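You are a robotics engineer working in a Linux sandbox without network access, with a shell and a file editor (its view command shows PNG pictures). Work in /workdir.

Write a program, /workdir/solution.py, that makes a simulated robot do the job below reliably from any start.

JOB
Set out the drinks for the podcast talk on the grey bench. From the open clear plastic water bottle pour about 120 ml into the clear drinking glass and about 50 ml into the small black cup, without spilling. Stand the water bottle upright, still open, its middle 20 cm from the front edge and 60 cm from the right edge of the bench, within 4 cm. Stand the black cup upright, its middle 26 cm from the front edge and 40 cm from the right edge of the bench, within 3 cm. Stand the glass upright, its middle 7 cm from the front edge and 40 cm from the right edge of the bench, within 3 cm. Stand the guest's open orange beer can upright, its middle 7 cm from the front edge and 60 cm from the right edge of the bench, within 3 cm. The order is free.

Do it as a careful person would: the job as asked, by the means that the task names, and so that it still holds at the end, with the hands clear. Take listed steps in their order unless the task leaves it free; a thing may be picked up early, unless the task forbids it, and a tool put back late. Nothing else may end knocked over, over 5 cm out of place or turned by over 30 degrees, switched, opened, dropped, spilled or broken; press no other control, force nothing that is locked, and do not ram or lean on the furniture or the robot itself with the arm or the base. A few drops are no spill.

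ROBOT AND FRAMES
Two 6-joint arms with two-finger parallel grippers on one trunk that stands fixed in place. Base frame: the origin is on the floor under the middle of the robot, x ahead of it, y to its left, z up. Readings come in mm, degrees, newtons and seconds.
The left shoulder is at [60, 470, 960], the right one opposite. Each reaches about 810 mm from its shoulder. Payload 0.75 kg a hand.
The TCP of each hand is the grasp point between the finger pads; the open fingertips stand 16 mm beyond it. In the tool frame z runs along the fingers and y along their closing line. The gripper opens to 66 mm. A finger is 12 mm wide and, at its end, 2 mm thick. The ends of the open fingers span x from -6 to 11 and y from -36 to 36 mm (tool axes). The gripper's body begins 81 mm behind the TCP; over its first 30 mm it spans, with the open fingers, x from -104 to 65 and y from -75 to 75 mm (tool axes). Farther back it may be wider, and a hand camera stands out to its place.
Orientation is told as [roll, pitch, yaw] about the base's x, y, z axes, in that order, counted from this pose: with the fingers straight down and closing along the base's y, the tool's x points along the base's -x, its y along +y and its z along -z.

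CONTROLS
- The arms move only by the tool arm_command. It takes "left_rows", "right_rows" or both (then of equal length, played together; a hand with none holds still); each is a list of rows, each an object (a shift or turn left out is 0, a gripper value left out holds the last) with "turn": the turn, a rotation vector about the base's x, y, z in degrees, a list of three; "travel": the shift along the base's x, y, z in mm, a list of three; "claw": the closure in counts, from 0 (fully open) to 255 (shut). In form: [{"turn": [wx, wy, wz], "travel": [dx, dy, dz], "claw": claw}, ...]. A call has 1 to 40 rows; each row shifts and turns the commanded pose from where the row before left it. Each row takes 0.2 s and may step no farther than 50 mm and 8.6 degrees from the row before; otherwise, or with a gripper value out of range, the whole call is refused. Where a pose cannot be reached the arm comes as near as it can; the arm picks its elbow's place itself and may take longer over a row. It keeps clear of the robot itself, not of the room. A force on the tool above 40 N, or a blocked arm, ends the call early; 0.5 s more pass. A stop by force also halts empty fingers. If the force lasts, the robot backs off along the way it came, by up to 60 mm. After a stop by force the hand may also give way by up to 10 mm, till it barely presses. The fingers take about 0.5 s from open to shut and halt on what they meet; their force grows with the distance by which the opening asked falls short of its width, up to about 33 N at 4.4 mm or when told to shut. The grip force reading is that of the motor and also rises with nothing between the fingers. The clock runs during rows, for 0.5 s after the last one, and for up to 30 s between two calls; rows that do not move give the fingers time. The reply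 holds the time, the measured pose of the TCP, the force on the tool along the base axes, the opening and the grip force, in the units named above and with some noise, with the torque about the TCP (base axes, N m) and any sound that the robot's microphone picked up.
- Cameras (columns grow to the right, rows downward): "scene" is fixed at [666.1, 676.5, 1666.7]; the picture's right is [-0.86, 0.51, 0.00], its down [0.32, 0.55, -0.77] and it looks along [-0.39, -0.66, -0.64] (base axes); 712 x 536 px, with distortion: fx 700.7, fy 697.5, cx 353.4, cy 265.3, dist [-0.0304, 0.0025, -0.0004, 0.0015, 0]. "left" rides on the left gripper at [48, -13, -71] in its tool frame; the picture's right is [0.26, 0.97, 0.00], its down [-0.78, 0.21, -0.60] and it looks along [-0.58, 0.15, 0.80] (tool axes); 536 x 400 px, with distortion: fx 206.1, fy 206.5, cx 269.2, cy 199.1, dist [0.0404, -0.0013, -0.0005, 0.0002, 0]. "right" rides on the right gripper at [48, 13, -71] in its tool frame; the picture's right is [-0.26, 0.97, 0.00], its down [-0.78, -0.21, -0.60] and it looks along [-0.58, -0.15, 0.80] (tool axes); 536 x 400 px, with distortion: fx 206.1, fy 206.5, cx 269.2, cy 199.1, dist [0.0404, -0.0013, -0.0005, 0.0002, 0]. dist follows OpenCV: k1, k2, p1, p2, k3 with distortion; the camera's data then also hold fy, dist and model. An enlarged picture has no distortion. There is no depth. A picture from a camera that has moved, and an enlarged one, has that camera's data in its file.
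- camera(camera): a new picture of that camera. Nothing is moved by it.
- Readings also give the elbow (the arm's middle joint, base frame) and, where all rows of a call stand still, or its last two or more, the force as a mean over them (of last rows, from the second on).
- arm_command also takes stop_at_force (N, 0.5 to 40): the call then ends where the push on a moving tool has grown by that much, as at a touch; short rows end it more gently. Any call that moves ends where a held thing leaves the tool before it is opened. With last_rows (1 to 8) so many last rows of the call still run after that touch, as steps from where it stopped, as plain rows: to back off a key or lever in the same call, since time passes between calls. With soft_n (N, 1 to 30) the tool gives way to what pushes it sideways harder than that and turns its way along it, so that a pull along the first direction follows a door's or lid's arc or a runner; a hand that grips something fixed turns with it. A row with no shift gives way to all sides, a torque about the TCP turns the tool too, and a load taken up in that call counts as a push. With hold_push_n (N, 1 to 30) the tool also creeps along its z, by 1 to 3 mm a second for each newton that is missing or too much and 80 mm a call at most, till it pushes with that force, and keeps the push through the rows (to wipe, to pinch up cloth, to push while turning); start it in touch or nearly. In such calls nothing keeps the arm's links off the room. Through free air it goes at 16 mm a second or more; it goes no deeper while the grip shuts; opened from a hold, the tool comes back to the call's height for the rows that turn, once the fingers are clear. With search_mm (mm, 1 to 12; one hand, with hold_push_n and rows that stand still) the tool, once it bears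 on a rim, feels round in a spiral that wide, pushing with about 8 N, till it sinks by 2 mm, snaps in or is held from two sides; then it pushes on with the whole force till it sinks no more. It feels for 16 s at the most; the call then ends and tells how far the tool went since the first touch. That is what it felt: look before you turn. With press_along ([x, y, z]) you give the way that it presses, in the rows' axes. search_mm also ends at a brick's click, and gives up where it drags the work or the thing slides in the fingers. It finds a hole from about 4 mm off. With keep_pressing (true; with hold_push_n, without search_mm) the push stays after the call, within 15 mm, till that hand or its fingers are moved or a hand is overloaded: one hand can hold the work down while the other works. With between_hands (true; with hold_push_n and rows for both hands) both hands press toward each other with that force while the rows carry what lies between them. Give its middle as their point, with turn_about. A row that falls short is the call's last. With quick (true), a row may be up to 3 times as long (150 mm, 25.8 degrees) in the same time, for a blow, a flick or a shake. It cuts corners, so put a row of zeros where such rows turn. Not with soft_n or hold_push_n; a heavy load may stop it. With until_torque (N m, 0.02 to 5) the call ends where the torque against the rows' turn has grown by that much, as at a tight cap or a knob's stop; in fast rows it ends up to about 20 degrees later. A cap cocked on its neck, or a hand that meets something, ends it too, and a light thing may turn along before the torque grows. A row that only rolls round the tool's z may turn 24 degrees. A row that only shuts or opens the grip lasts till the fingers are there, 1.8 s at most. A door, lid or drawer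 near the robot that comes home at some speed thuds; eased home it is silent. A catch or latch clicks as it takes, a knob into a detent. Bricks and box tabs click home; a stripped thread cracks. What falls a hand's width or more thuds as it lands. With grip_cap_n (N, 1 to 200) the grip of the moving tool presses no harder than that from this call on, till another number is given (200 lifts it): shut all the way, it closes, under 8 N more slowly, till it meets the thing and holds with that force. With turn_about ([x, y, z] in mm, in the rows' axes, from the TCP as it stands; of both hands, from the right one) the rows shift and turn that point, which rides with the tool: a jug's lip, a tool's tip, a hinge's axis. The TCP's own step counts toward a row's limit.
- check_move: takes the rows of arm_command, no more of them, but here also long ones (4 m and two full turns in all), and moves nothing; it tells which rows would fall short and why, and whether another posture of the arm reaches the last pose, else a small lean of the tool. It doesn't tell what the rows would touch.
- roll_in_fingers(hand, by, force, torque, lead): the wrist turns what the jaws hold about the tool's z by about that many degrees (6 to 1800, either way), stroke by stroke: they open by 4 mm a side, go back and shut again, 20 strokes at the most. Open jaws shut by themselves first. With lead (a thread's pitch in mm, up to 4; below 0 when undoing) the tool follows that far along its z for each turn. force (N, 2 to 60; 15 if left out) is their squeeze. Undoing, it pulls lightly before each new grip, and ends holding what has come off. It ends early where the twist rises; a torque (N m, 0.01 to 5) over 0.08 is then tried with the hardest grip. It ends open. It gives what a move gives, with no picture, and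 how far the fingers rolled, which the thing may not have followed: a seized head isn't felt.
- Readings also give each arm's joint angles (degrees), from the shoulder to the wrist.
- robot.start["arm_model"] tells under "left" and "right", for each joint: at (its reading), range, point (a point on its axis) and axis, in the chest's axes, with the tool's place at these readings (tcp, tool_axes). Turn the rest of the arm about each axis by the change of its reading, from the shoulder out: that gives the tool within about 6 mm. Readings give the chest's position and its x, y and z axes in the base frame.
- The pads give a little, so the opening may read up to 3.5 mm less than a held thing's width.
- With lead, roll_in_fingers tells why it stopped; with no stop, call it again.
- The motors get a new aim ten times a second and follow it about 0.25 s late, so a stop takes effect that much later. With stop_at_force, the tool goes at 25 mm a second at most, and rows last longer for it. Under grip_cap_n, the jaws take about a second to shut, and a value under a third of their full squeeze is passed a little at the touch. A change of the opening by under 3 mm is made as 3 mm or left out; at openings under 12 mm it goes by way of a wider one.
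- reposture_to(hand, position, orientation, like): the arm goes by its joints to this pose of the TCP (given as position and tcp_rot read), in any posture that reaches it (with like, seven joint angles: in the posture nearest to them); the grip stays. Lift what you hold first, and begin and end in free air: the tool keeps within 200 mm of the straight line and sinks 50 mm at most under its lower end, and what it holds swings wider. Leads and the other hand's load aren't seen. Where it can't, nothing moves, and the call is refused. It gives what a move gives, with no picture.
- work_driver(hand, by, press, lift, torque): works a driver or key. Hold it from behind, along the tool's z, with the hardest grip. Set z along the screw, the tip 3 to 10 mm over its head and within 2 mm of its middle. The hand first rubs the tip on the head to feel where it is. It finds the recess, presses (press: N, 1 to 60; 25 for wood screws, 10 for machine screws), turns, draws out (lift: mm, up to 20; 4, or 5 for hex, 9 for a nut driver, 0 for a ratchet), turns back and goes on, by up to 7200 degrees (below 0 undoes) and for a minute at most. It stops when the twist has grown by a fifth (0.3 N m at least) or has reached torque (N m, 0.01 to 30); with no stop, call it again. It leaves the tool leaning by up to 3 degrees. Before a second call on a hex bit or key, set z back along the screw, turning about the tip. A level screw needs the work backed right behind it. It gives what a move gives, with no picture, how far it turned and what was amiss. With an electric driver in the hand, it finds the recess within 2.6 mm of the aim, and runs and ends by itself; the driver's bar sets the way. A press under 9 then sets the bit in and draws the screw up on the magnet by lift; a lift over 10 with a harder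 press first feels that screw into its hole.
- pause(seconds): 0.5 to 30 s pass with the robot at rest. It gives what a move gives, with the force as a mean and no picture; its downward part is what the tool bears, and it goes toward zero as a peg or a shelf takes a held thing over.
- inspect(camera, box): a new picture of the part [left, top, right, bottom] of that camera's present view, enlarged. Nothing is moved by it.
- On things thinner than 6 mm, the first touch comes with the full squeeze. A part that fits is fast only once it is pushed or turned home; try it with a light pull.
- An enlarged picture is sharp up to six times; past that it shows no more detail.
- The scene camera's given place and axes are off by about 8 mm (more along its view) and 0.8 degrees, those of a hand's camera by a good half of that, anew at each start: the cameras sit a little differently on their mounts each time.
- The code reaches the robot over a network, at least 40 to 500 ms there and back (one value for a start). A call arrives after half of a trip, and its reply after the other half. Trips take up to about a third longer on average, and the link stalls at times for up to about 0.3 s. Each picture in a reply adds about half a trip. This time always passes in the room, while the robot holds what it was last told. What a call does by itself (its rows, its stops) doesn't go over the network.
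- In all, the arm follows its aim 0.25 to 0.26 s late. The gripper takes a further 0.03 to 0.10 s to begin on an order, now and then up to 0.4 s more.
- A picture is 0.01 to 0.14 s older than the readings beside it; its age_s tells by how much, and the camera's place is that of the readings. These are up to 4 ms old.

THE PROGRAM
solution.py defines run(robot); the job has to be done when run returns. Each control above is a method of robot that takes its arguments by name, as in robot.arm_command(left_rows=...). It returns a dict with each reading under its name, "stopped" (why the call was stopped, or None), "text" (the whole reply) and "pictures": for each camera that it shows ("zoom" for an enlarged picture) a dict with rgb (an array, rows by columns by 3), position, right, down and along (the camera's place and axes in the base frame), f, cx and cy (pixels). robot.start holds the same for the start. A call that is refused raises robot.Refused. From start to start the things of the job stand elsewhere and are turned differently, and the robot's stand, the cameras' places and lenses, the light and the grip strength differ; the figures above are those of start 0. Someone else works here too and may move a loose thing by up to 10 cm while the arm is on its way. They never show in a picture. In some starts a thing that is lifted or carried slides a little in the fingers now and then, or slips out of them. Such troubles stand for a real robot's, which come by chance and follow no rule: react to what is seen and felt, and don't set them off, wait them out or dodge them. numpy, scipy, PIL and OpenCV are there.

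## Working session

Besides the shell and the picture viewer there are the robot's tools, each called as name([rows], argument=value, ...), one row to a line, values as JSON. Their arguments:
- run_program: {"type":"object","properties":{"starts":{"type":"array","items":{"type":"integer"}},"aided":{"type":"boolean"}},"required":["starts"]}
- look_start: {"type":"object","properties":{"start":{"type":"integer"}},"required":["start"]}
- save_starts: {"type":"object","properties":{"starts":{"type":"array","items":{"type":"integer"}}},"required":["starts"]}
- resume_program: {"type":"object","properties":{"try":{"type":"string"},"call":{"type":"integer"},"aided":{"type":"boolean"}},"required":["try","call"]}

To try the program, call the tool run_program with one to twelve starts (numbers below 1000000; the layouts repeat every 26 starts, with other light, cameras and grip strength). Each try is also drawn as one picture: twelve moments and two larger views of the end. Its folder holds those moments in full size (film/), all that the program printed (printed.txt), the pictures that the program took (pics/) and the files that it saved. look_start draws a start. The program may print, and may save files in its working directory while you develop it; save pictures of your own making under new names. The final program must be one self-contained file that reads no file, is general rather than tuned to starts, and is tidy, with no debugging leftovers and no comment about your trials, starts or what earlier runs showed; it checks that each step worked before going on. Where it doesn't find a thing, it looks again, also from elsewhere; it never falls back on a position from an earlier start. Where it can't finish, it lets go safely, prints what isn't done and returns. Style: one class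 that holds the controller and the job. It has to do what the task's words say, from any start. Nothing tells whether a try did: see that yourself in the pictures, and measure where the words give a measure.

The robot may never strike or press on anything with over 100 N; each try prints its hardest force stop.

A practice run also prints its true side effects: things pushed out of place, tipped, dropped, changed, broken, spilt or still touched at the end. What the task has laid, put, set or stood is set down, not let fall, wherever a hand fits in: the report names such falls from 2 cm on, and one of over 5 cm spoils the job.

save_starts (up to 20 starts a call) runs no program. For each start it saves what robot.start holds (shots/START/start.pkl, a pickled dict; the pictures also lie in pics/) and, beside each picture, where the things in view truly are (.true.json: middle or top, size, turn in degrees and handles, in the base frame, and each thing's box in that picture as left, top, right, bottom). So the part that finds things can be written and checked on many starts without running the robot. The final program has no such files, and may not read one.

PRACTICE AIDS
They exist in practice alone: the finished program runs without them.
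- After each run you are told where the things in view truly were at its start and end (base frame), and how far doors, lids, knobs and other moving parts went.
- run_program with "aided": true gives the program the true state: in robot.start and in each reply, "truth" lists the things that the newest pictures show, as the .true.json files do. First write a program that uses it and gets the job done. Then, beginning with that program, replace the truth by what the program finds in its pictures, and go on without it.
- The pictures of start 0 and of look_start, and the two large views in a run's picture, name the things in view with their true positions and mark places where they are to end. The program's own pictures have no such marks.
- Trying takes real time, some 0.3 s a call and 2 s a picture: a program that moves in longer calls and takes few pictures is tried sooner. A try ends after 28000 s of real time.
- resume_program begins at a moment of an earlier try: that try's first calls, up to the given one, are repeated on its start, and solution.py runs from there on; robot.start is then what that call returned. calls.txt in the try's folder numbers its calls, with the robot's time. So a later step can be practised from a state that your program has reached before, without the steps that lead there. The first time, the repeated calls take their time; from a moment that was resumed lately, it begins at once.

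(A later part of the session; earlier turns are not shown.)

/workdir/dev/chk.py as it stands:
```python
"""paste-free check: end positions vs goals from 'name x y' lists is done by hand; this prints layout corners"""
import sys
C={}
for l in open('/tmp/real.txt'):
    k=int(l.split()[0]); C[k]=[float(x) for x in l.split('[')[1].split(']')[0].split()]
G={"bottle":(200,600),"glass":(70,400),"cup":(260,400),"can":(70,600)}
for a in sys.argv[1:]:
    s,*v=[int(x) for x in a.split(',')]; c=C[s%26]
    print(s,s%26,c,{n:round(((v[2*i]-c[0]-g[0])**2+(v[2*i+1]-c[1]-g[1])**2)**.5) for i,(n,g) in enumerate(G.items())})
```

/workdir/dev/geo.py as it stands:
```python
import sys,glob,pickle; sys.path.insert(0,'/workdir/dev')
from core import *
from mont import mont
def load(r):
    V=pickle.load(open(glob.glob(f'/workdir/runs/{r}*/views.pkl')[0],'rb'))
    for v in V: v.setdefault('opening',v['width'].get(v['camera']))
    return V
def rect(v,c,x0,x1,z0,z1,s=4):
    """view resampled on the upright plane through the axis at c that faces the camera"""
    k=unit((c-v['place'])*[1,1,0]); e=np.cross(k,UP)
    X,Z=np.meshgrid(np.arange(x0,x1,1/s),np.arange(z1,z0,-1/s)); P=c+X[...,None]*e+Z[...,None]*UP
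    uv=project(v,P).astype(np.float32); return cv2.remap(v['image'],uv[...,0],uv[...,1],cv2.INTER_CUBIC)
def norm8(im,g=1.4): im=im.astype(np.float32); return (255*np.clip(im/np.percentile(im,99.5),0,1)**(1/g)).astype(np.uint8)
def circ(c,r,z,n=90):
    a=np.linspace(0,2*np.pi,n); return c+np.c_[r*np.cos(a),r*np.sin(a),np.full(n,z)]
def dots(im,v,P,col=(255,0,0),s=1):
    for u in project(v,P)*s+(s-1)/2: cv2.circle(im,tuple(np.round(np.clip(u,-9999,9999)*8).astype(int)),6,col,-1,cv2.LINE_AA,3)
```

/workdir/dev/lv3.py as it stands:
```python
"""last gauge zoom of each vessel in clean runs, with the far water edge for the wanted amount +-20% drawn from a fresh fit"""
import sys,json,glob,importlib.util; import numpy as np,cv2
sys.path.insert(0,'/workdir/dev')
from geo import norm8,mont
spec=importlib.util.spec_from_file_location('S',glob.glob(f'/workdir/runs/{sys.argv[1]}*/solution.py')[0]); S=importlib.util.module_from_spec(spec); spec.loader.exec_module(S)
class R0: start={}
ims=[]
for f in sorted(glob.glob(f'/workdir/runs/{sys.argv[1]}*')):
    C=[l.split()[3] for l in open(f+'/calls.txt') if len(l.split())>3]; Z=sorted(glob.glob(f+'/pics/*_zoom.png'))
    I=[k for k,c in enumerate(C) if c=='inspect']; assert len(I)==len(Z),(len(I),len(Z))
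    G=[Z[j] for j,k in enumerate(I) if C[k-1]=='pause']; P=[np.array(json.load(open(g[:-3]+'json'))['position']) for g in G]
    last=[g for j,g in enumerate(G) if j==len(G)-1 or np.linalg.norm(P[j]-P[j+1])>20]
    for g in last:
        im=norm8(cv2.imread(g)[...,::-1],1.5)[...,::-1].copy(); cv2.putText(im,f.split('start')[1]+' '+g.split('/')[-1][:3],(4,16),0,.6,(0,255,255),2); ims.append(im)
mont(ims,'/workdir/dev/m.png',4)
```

View /workdir/dev/m.png

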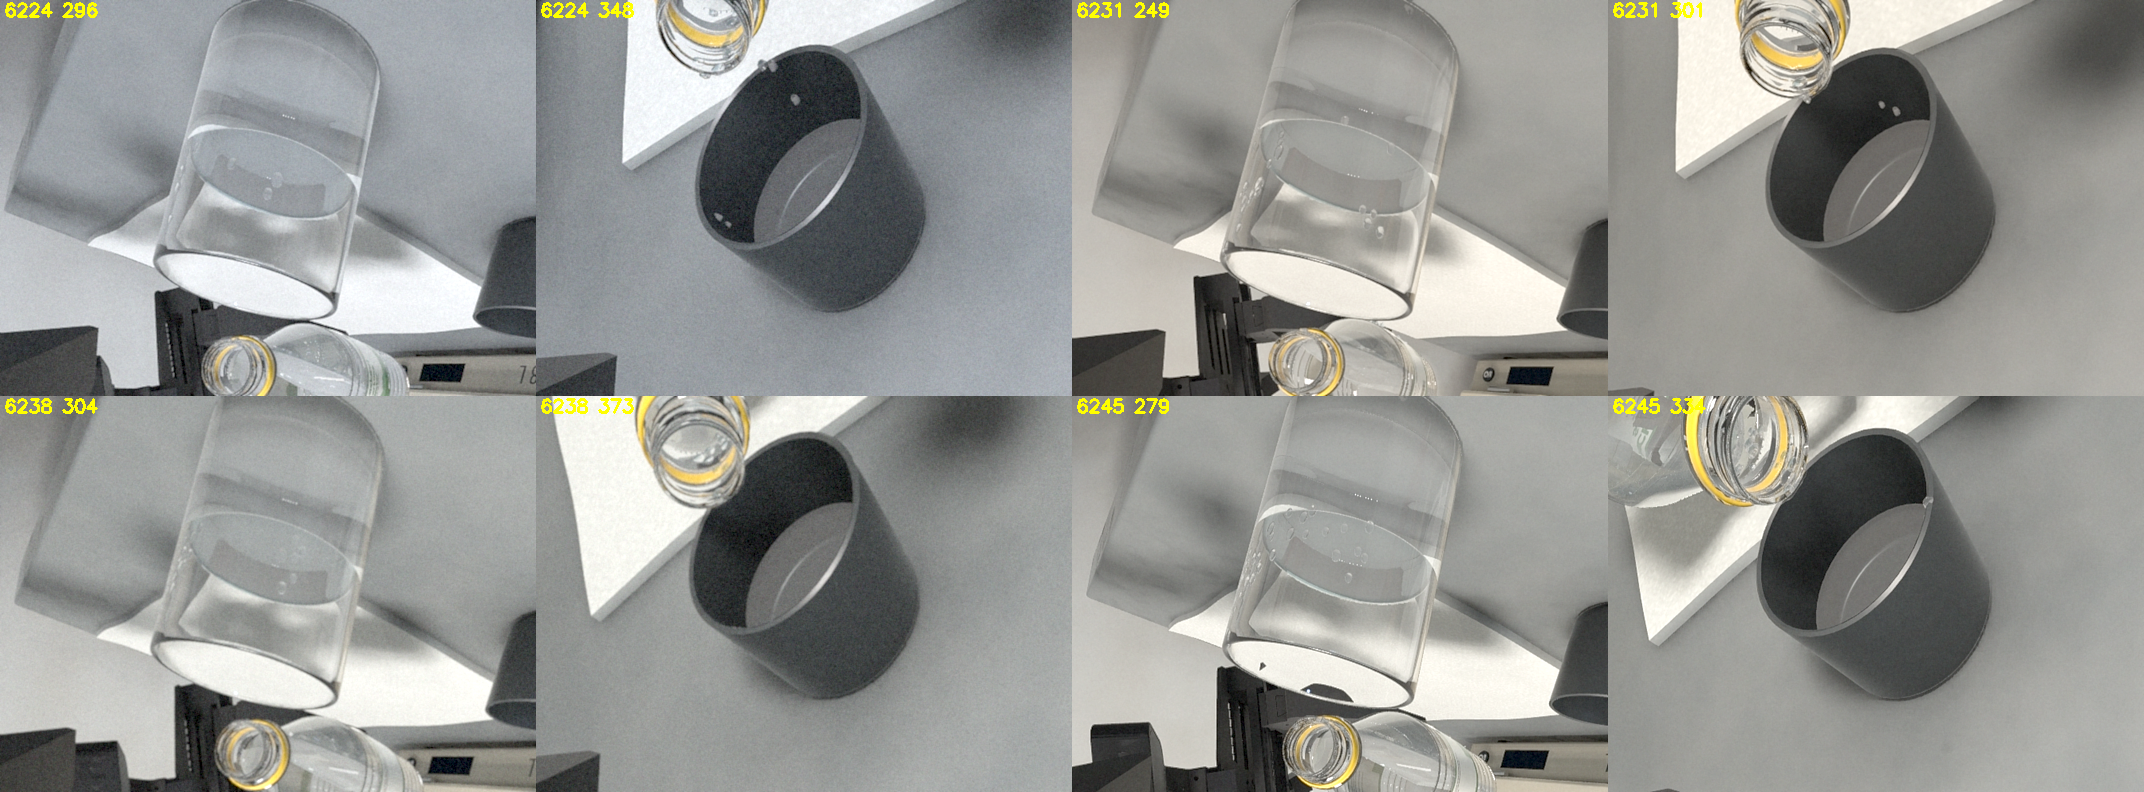

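run_program(starts=[6252,6259,6266,6273])

```text
start 6252: the program ran to its end; ended at 455 s after 312 calls; force stops 0; side effects: none; picture: runs/066_start6252/film.png
truly, at the start (base frame, mm): water bottle middle [520.0, -55.0, 1021.0], turned -52.0 degrees; glass middle [617.0, -293.0, 961.0], turned 73.0 degrees; mixing cup middle [469.0, -305.0, 940.0], turned -103.0 degrees; open beer can middle [351.0, 59.0, 972.0], turned -178.0 degrees; green spray bottle trigger middle [678.0, 424.0, 1105.0], turned to -0.0 degrees (shut 0.0, open 20.0); green spray bottle middle [647.0, 413.0, 1032.0], turned -160.0 degrees; foam windscreen middle [650.0, 695.0, 1126.0], turned -90.0 degrees; cutting comb middle [665.0, 550.0, 917.0], turned 0.0 degrees; desk microphone middle [650.0, 695.0, 1022.0], turned -90.0 degrees
truly, at the end (base frame, mm): water bottle middle [488.0, -100.0, 1021.0], turned -54.0 degrees; glass middle [359.0, -297.0, 961.0], turned 80.0 degrees; mixing cup middle [551.0, -303.0, 940.0], turned -132.0 degrees; open beer can middle [360.0, -97.0, 972.0], turned 174.0 degrees; face towel middle [521.0, -526.0, 918.0], its own corners [[366.0, -367.0, 918.0], [363.0, -670.0, 921.0], [667.0, -678.0, 918.0], [669.0, -376.0, 918.0]], 100% lying open
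truly, parts that move: green spray bottle trigger turns from 0 (shut) to 20 (open) degrees: -0 at the start, -0 to -0 on the way, -0 at the end; towel warmer door turns from 0 (shut) to 88 (open) degrees: -0 at the start, -0 to -0 on the way, -0 at the end; stock cabinet top drawer slides from 0 (shut) to 430 (open) mm: 0 at the start, 0 to 0 on the way, 0 at the end; UV steriliser door turns from 0 (shut) to 88 (open) degrees: -0 at the start, -0 to -0 on the way, -0 at the end; UV steriliser power key slides from 0 (shut) to 2 (open) mm: -0 at the start, -0 to -0 on the way, -0 at the end; hair dryer switch slides from 0 (shut) to 12 (open) mm: 0 at the start, 0 to 0 on the way, 0 at the end; stock cabinet second drawer slides from 0 (shut) to 430 (open) mm: 0 at the start, 0 to 0 on the way, 0 at the end; towel warmer power key slides from 0 (shut) to 2 (open) mm: -0 at the start, -0 to -0 on the way, -0 at the end
Done: 120 ml in the glass, 51 ml in the cup.

start 6259: the program ran to its end; ended at 592 s after 377 calls; force stops 0; side effects: none; picture: runs/066_start6259/film.png
truly, at the start (base frame, mm): water bottle middle [659.0, -101.0, 1021.0], turned -133.0 degrees; glass middle [543.0, -219.0, 961.0], turned -34.0 degrees; mixing cup middle [418.0, -259.0, 940.0], turned -101.0 degrees; work bench top [710.0, 250.0, 915.0], turned -90.0 degrees; open beer can middle [395.0, 130.0, 972.0], turned -19.0 degrees; green spray bottle middle [698.0, 463.0, 1032.0], turned -160.0 degrees; green spray bottle trigger middle [728.0, 474.0, 1105.0], turned to -0.0 degrees (shut 0.0, open 20.0)
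truly, at the end (base frame, mm): water bottle middle [542.0, -54.0, 1021.0], turned -147.0 degrees; glass middle [413.0, -257.0, 961.0], turned -22.0 degrees; mixing cup middle [601.0, -252.0, 940.0], turned -111.0 degrees; work bench top [710.0, 250.0, 915.0], turned -90.0 degrees; open beer can middle [412.0, -51.0, 972.0], turned -30.0 degrees; face towel middle [571.0, -476.0, 918.0], its own corners [[416.0, -317.0, 918.0], [413.0, -620.0, 921.0], [717.0, -628.0, 918.0], [719.0, -326.0, 918.0]], 100% lying open
truly, parts that move: green spray bottle trigger turns from 0 (shut) to 20 (open) degrees: -0 at the start, -0 to -0 on the way, -0 at the end; towel warmer door turns from 0 (shut) to 88 (open) degrees: -0 at the start, -0 to -0 on the way, -0 at the end; UV steriliser door turns from 0 (shut) to 88 (open) degrees: -0 at the start, -0 to -0 on the way, -0 at the end; UV steriliser power key slides from 0 (shut) to 2 (open) mm: -0 at the start, -0 to -0 on the way, -0 at the end; hair dryer switch slides from 0 (shut) to 12 (open) mm: 0 at the start, 0 to 0 on the way, 0 at the end; stock cabinet top drawer slides from 0 (shut) to 430 (open) mm: 0 at the start, 0 to 0 on the way, 0 at the end; stock cabinet second drawer slides from 0 (shut) to 430 (open) mm: 0 at the start, 0 to 0 on the way, 0 at the end; towel warmer power key slides from 0 (shut) to 2 (open) mm: -0 at the start, -0 to -0 on the way, -0 at the end
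Done: 120 ml in the glass, 53 ml in the cup.

start 6266: the program ran to its end; ended at 634 s after 335 calls; force stops 0; side effects: none; picture: runs/066_start6266/film.png
truly, at the start (base frame, mm): water bottle middle [572.0, 53.0, 1021.0], turned 87.0 degrees; glass middle [508.0, -100.0, 961.0], turned 32.0 degrees; mixing cup middle [386.0, -22.0, 940.0], turned -100.0 degrees; open beer can middle [335.0, 279.0, 972.0], turned -174.0 degrees; face towel middle [521.0, -426.0, 918.0], its own corners [[366.0, -267.0, 918.0], [363.0, -570.0, 921.0], [667.0, -578.0, 918.0], [669.0, -276.0, 918.0]], 100% lying open; green spray bottle trigger middle [678.0, 524.0, 1105.0], turned to -0.0 degrees (shut 0.0, open 20.0); green spray bottle middle [647.0, 513.0, 1032.0], turned -160.0 degrees; hair dryer middle [667.0, 318.0, 942.0], turned -90.0 degrees
truly, at the end (base frame, mm): water bottle middle [489.0, 2.0, 1021.0], turned 46.0 degrees; glass middle [364.0, -200.0, 961.0], turned 40.0 degrees; mixing cup middle [546.0, -199.0, 940.0], turned -108.0 degrees; open beer can middle [365.0, -4.0, 972.0], turned 163.0 degrees; lid middle [550.0, 130.0, 921.0], turned -90.0 degrees; face towel middle [521.0, -426.0, 918.0], its own corners [[366.0, -267.0, 918.0], [363.0, -570.0, 921.0], [667.0, -578.0, 918.0], [669.0, -276.0, 918.0]], 100% lying open
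truly, parts that move: green spray bottle trigger turns from 0 (shut) to 20 (open) degrees: -0 at the start, -0 to -0 on the way, -0 at the end; towel warmer door turns from 0 (shut) to 88 (open) degrees: -0 at the start, -0 to -0 on the way, -0 at the end; UV steriliser power key slides from 0 (shut) to 2 (open) mm: -0 at the start, -0 to -0 on the way, -0 at the end; UV steriliser door turns from 0 (shut) to 88 (open) degrees: -0 at the start, -0 to -0 on the way, -0 at the end; towel warmer power key slides from 0 (shut) to 2 (open) mm: -0 at the start, -0 to -0 on the way, -0 at the end; hair dryer switch slides from 0 (shut) to 12 (open) mm: 0 at the start, 0 to 0 on the way, 0 at the end; stock cabinet top drawer slides from 0 (shut) to 430 (open) mm: 0 at the start, 0 to 0 on the way, 0 at the end
Done: 121 ml in the glass, 48 ml in the cup.

start 6273: the program ran to its end; ended at 624 s after 357 calls; force stops 0; side effects: none; picture: runs/066_start6273/film.png
truly, at the start (base frame, mm): water bottle middle [640.0, -89.0, 1021.0], turned 173.0 degrees; glass middle [600.0, -244.0, 961.0], turned -31.0 degrees; mixing cup middle [449.0, -251.0, 940.0], turned 10.0 degrees; open beer can middle [401.0, 237.0, 972.0], turned -66.0 degrees; green spray bottle middle [697.0, 463.0, 1032.0], turned -160.0 degrees; green spray bottle trigger middle [728.0, 474.0, 1105.0], turned to -0.0 degrees (shut 0.0, open 20.0)
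truly, at the end (base frame, mm): water bottle middle [544.0, -49.0, 1021.0], turned 160.0 degrees; glass middle [418.0, -250.0, 961.0], turned -17.0 degrees; mixing cup middle [603.0, -247.0, 940.0], turned 56.0 degrees; open beer can middle [413.0, -52.0, 972.0], turned -87.0 degrees; face towel middle [571.0, -476.0, 918.0], its own corners [[416.0, -317.0, 918.0], [413.0, -620.0, 921.0], [717.0, -628.0, 918.0], [719.0, -326.0, 918.0]], 100% lying open
truly, parts that move: green spray bottle trigger turns from 0 (shut) to 20 (open) degrees: -0 at the start, -0 to -0 on the way, -0 at the end; towel warmer door turns from 0 (shut) to 88 (open) degrees: -0 at the start, -0 to -0 on the way, -0 at the end; UV steriliser door turns from 0 (shut) to 88 (open) degrees: -0 at the start, -0 to -0 on the way, -0 at the end; UV steriliser power key slides from 0 (shut) to 2 (open) mm: -0 at the start, -0 to -0 on the way, -0 at the end; hair dryer switch slides from 0 (shut) to 12 (open) mm: 0 at the start, 0 to 0 on the way, 0 at the end; stock cabinet top drawer slides from 0 (shut) to 430 (open) mm: 0 at the start, 0 to 0 on the way, 0 at the end; towel warmer power key slides from 0 (shut) to 2 (open) mm: -0 at the start, -0 to -0 on the way, -0 at the end; stock cabinet second drawer slides from 0 (shut) to 430 (open) mm: 0 at the start, 0 to 0 on the way, 0 at the end
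Done: 120 ml in the glass, 52 ml in the cup.
```

```bash
cd /workdir; python3 dev/chk.py 6252,488,-100,359,-297,551,-303,360,-97 6259,542,-54,413,-257,601,-252,412,-51 6266,489,2,364,-200,546,-199,365,-4 6273,544,-49,418,-250,603,-247,413,-52; python3 dev/lv3.py 066; python3 dev/sips.py 066 2>/dev/null
python3 - <<'E'
# how often the bottle was taken (label view = camera call right after three inspects and before a grip), per try
import glob
for f in sorted(glob.glob('/workdir/runs/06[456]*')):
    C=[l.split()[3] for l in open(f+'/calls.txt') if len(l.split())>3]
    ev=''
    for k,c in enumerate(C):
        if c=='camera' and C[k-3:k]==['inspect']*3 and C[k+1]=='arm_command': ev+='B'
        elif c=='arm_command' and C[k-3:k]==['inspect']*3 and C[k-4]=='arm_command': ev+='g'
        elif c=='pause' and not ev.endswith('p'): ev+='p'
    print(f.split('start')[1],ev,open(f+'/printed.txt').read().strip())
E
```

```text
6252 12 [290.0, -700.0] {'bottle': 2, 'glass': 3, 'cup': 3, 'can': 3}
6259 19 [340.0, -650.0] {'bottle': 4, 'glass': 8, 'cup': 2, 'can': 2}
6266 0 [290.0, -600.0] {'bottle': 2, 'glass': 4, 'cup': 4, 'can': 6}
6273 7 [340.0, -650.0] {'bottle': 4, 'glass': 8, 'cup': 4, 'can': 4}
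== 6252 Done: 120 ml in the glass, 51 ml in the cup.
  glass: | 63.4: 0 | 72.7: 0 | 77.0: 0 | 79.6: 18 17 | 81.6: 41 42 | 83.1: 73 73 | 84.4: 99 98 | 84.5: 105 105 | 84.8: 111 111 | 84.8: 116 115 | 2.2: 119 119
  cup: | 85.2: 13 13 | 86.3: 32 33 | 86.8: 34 34 | 87.5: 41 40 | 87.9: 47 47 | 1.9: 51 51
== 6259 Done: 120 ml in the glass, 53 ml in the cup.
  glass: | 65.2: 0 | 74.9: 0 | 78.5: 0 0 | 81.6: 0 0 | 81.9: 0 0 | 83.6: 27 26 | 84.1: 30 30 | 84.8: 45 44 | 84.8: 50 50 | 3.2: 55 55
  cup: | 85.7: 14 14 | 86.8: 28 28 | 87.9: 34 33 | 88.7: 42 42 | 88.1: 46 47 | 5.4: 53 53
== 6266 Done: 121 ml in the glass, 48 ml in the cup.
  glass: | 61.3: 0 | 69.8: 0 | 75.1: 0 | 76.9: 0 | 79.0: 37 37 | 80.2: 62 62 | 81.5: 88 87 | 82.6: 111 110 | 82.2: 112 112 | 82.5: 115 116 | 2.9: 120 121
  cup: | 81.9: 1 | 83.1: 28 28 | 83.1: 32 32 | 83.8: 39 39 | 2.3: 47 47
== 6273 Done: 120 ml in the glass, 52 ml in the cup.
  glass: | 62.2: 0 | 72.2: 0 | 76.4: 0 | 78.5: 0 | 81.4: 12 12 | 83.3: 44 44 | 83.9: 61 61 | 86.2: 96 96 | 86.1: 104 104 | 87.0: 113 113 | 2.8: 121 121
  cup: | 88.2: 13 13 | 88.8: 30 30 | 89.5: 34 35 | 89.7: 43 42 | 90.4: 48 48 | 1.2: 52 52
6196 ggBBpg Done: 120 ml in the glass, 48 ml in the cup.
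6203 gggBpg Done: 122 ml in the glass, 51 ml in the cup.
6210 ggBpg Done: 123 ml in the glass, 49 ml in the cup.
6217 ggBpg Done: 120 ml in the glass, 48 ml in the cup.
6224 ggBBpg Done: 119 ml in the glass, 48 ml in the cup.
6231 ggBpg Done: 119 ml in the glass, 48 ml in the cup.
6238 gggBBpg Done: 119 ml in the glass, 48 ml in the cup.
6245 gggBpg Done: 119 ml in the glass, 50 ml in the cup.
6252 ggBpg Done: 120 ml in the glass, 51 ml in the cup.
6259 gggBBpg Done: 120 ml in the glass, 53 ml in the cup.
6266 ggBBpg Done: 121 ml in the glass, 48 ml in the cup.
6273 ggBBpg Done: 120 ml in the glass, 52 ml in the cup.
```

View /workdir/dev/m.png

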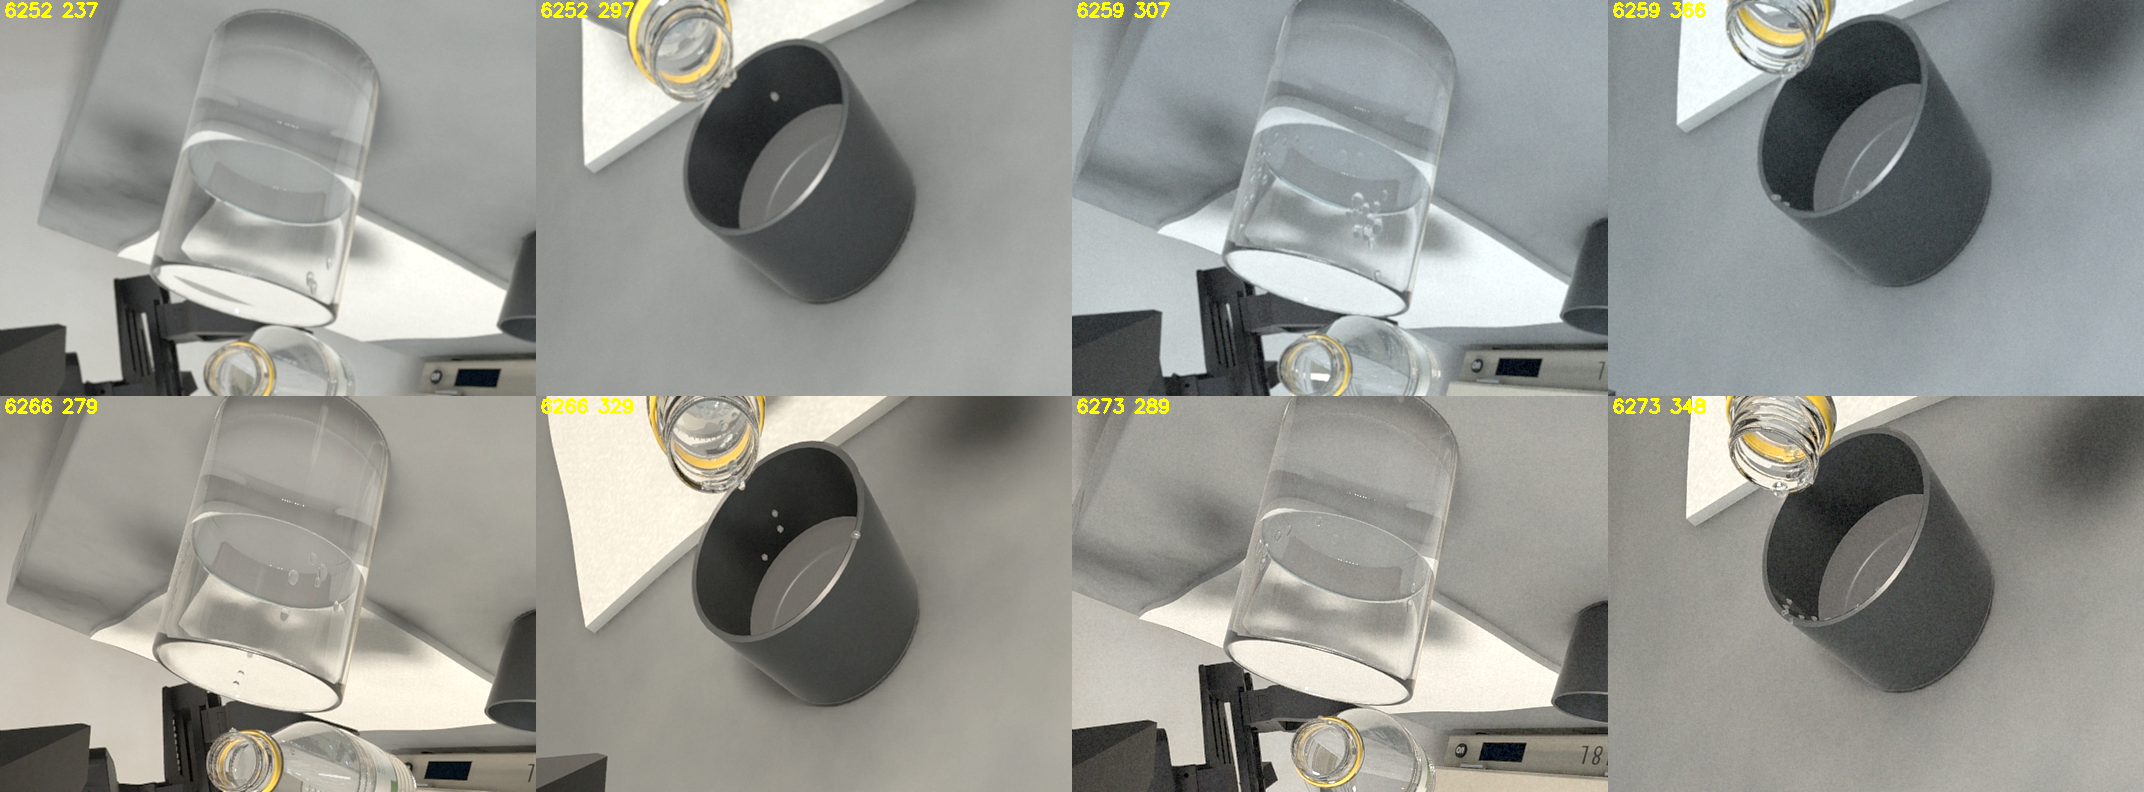

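View /workdir/runs/066_start6273/film.png

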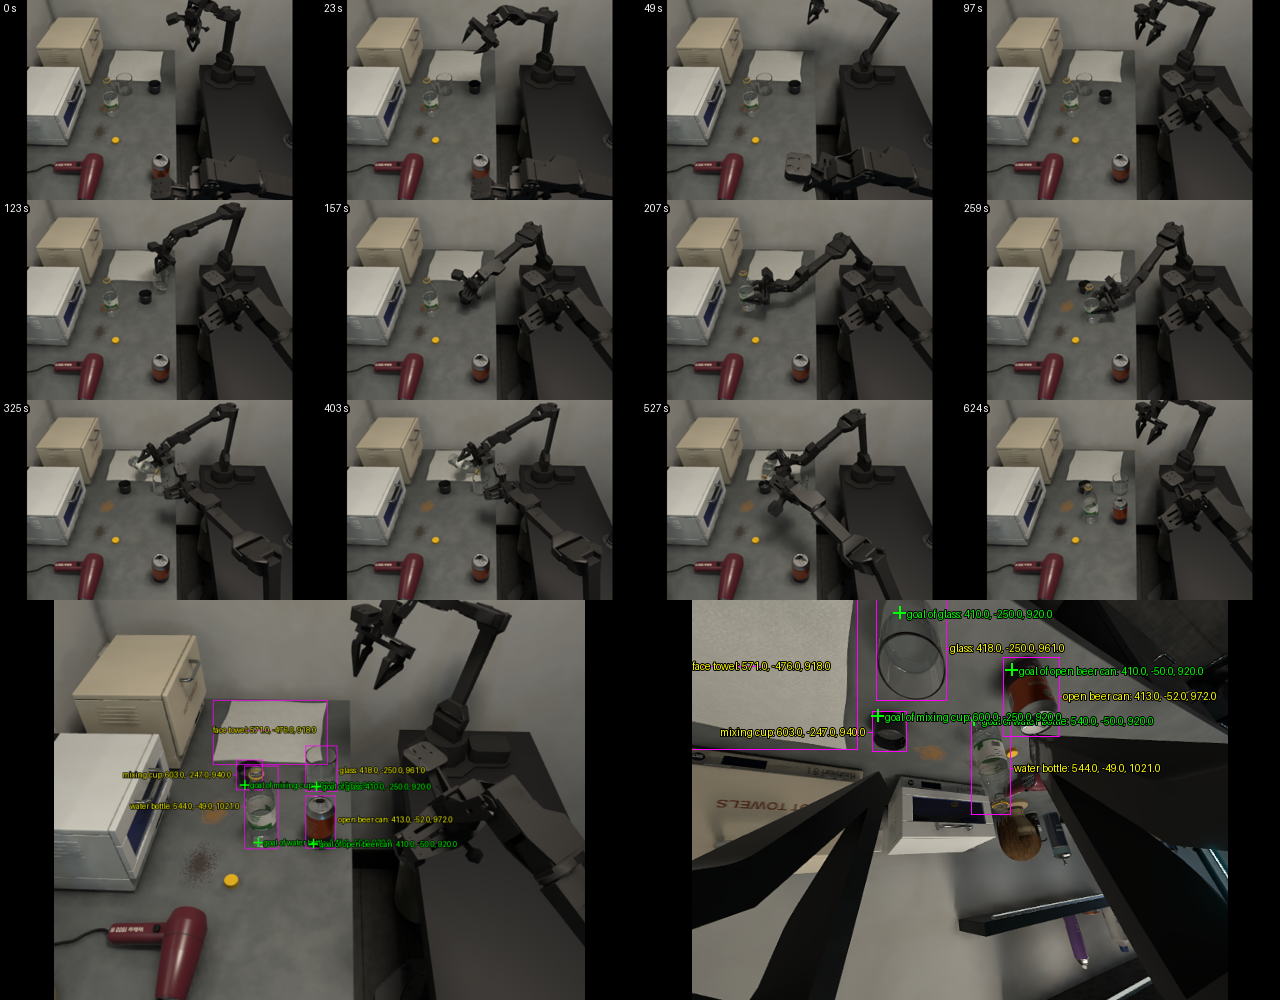

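```bash
cd /workdir && md5sum solution.py /tmp/final_next.py && wc -l solution.py && ls && cat dev/sips.py && cat dev/lv3.py
```

```text
950a5bee1bd7e4af379cd64ac10838d9  solution.py
950a5bee1bd7e4af379cd64ac10838d9  /tmp/final_next.py
1332 solution.py
__pycache__
dev
pics
runs
shots
solution.py
src
start0
"""re-read the gauge zooms of clean runs: sequence of (hand tilt after tip-back, ml)"""
import sys,json,glob,importlib.util,pickle; import numpy as np,cv2
spec=importlib.util.spec_from_file_location('S','/tmp/final_next.py'); S=importlib.util.module_from_spec(spec); spec.loader.exec_module(S)
class R0: start={}
def view(g):
    j=json.load(open(g[:-3]+'json')); im=cv2.imread(g)[...,::-1].copy()
    return dict(camera='scene',image=im,focal=np.array([j['f'],j['f']]),centre=np.array([j['cx'],j['cy']]),place=np.array(j['position']),axes=np.stack([j[k] for k in('right','down','along')],1))
OUT={}
for run in sys.argv[1:]:
  for f in sorted(glob.glob(f'/workdir/runs/{run}*')):
    J=S.DrinksJob(R0)
    C=[l.split()[3] for l in open(f+'/calls.txt') if len(l.split())>3]
    P=sorted(p for p in glob.glob(f+'/pics/*.png') if not p.split('/')[-1].startswith('000'))
    I=[k for k,c in enumerate(C) if c in('inspect','camera')]
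    if len(I)!=len(P): print(f,len(I),len(P)); continue
    pic=dict(zip(I,P)); G=[k for k in I if C[k]=='inspect' and C[k-1]=='pause']
    print('==',f.split('start')[1],open(f+'/printed.txt').read().strip()[-50:]); last=None; line=''
    for k in G:
        v=view(pic[k])
        if last is None or np.linalg.norm(v['place']-last)>20:
            last=v['place']; best=None
            for name in('glass','cup'):
                a=S.sight(v,[268,200]); H=S.THINGS[name]['height']; mid=v['place']+a*((S.BENCH+.55*H-v['place'][2])/a[2]); mid[2]=S.BENCH
                for z in range(-24,25,8):
                    m=v['place']+a*((S.BENCH+z+.55*H-v['place'][2])/a[2]); m[2]=S.BENCH+z
                    p,sc=J.search([v],name,m,30)
                    if best is None or sc/S.THINGS[name]['sure']**.5>best[0]: best=(sc/S.THINGS[name]['sure']**.5,name,p)
            _,name,p=best; new=True; line+='\n  '+name+':'
        from scipy.spatial.transform import Rotation as Ro
        mid=S.UP*S.THINGS[name]['height']/2
        def poses(c):
            F=Ro.from_rotvec(np.c_[c[:,3:],0*c[:,0]],degrees=True).as_matrix(); return p+c[:,:3]+mid-F@mid,F
        if new:
            c=J.fit(v,name,poses,[8,8,5,3,3]); pl,F=poses(c[None]); pl,F=pl[0],F[0]; new=False
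        v['place']=F.T@(v['place']-pl)+pl; v['axes']=F.T@v['axes']; p=pl
        sh=J.fit(v,name,lambda s:(p+s,np.eye(3)),[3,3,3])
        if sh is None: line+=' ?'; continue
        h,st=J.water_edge(v,name,p+sh); ml=S.content(name,h[st.argmax()]) if st.max()>S.WATER[name]['step'] else 0
        if C[k-2]=='arm_command':
            nx=[i for i in I if i>k and C[i]=='camera'][0]; j=json.load(open(pic[nx][:-3]+'json'))
            A=np.stack([j[x] for x in('right','down','along')],1)@S.CAMERA_AXES['right'].T
            ax=A@S.pointing(0,10)[2]
            line+=' | %.1f:'%np.degrees(np.arccos(ax[2]))
        line+=' %.0f'%ml
    print(line[1:],flush=True)
"""last gauge zoom of each vessel in clean runs, with the far water edge for the wanted amount +-20% drawn from a fresh fit"""
import sys,json,glob,importlib.util; import numpy as np,cv2
sys.path.insert(0,'/workdir/dev')
from geo import norm8,mont
spec=importlib.util.spec_from_file_location('S',glob.glob(f'/workdir/runs/{sys.argv[1]}*/solution.py')[0]); S=importlib.util.module_from_spec(spec); spec.loader.exec_module(S)
class R0: start={}
ims=[]
for f in sorted(glob.glob(f'/workdir/runs/{sys.argv[1]}*')):
    C=[l.split()[3] for l in open(f+'/calls.txt') if len(l.split())>3]; Z=sorted(glob.glob(f+'/pics/*_zoom.png'))
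    I=[k for k,c in enumerate(C) if c=='inspect']; assert len(I)==len(Z),(len(I),len(Z))
    G=[Z[j] for j,k in enumerate(I) if C[k-1]=='pause']; P=[np.array(json.load(open(g[:-3]+'json'))['position']) for g in G]
    last=[g for j,g in enumerate(G) if j==len(G)-1 or np.linalg.norm(P[j]-P[j+1])>20]
    for g in last:
        im=norm8(cv2.imread(g)[...,::-1],1.5)[...,::-1].copy(); cv2.putText(im,f.split('start')[1]+' '+g.split('/')[-1][:3],(4,16),0,.6,(0,255,255),2); ims.append(im)
mont(ims,'/workdir/dev/m.png',4)
```

```bash
cd /workdir; ls -d runs/* 2>/dev/null | tail -5; ls -d */ | tail -30
```

```text
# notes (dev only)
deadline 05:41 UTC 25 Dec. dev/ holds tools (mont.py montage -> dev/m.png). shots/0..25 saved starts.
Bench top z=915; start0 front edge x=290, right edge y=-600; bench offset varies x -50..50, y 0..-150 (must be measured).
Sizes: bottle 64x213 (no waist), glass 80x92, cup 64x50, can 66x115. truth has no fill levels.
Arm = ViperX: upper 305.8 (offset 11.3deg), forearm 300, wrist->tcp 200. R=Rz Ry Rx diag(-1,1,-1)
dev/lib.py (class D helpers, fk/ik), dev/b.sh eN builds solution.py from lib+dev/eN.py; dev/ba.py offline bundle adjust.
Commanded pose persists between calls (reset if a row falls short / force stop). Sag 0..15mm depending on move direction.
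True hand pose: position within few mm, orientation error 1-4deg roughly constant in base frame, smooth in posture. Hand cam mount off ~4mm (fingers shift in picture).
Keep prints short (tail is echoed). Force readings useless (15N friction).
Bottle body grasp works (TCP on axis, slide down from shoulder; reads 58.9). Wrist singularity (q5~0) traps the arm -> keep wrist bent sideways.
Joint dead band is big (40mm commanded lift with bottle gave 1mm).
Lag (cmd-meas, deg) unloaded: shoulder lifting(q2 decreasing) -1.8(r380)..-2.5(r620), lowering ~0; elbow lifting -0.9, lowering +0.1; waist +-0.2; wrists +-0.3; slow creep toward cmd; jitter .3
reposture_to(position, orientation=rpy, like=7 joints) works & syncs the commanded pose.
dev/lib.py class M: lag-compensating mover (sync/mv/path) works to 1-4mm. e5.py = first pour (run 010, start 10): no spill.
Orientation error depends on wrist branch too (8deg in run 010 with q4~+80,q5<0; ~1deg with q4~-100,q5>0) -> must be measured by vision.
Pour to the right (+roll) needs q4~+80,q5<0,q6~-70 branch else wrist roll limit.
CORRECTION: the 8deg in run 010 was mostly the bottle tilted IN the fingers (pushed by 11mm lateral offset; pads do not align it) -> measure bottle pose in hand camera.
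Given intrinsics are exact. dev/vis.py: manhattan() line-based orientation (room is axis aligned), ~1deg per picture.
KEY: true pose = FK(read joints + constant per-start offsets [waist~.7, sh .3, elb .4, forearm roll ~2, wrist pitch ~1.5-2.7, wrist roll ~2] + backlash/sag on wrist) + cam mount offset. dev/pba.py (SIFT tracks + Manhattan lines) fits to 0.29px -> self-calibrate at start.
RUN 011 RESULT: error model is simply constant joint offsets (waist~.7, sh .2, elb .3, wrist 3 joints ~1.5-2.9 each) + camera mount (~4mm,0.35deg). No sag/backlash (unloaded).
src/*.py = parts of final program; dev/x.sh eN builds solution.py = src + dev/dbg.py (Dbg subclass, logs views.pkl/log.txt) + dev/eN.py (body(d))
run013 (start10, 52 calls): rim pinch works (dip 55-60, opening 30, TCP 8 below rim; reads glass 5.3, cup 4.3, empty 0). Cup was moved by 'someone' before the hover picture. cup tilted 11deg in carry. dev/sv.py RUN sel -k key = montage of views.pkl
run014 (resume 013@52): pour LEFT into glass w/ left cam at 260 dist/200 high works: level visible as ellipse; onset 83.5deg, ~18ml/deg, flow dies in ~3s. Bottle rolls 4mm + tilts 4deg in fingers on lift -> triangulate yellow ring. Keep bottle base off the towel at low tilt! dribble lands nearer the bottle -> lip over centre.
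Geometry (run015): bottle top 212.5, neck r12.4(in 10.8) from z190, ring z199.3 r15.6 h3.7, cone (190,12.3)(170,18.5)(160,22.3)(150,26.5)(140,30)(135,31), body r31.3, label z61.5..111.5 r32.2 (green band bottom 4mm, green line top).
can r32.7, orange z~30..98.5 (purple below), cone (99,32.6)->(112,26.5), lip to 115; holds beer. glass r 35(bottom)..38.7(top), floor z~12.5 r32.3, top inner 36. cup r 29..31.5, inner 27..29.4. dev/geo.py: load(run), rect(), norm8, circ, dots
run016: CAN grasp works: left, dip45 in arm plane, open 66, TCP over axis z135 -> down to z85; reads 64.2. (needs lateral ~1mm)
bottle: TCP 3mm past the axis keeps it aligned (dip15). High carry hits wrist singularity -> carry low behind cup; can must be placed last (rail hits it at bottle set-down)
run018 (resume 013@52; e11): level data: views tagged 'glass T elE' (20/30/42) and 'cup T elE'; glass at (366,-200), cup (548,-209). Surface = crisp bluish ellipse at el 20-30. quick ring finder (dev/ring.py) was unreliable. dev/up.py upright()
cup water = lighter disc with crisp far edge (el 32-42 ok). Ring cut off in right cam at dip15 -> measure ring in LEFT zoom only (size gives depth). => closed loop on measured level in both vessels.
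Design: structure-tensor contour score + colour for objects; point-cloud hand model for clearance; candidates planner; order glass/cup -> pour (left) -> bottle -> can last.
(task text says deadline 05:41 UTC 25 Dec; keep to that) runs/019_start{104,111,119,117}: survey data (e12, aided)
runs/065_start6245
runs/066_start6252
runs/066_start6259
runs/066_start6266
runs/066_start6273
__pycache__/
dev/
pics/
runs/
shots/
src/
start0/
```

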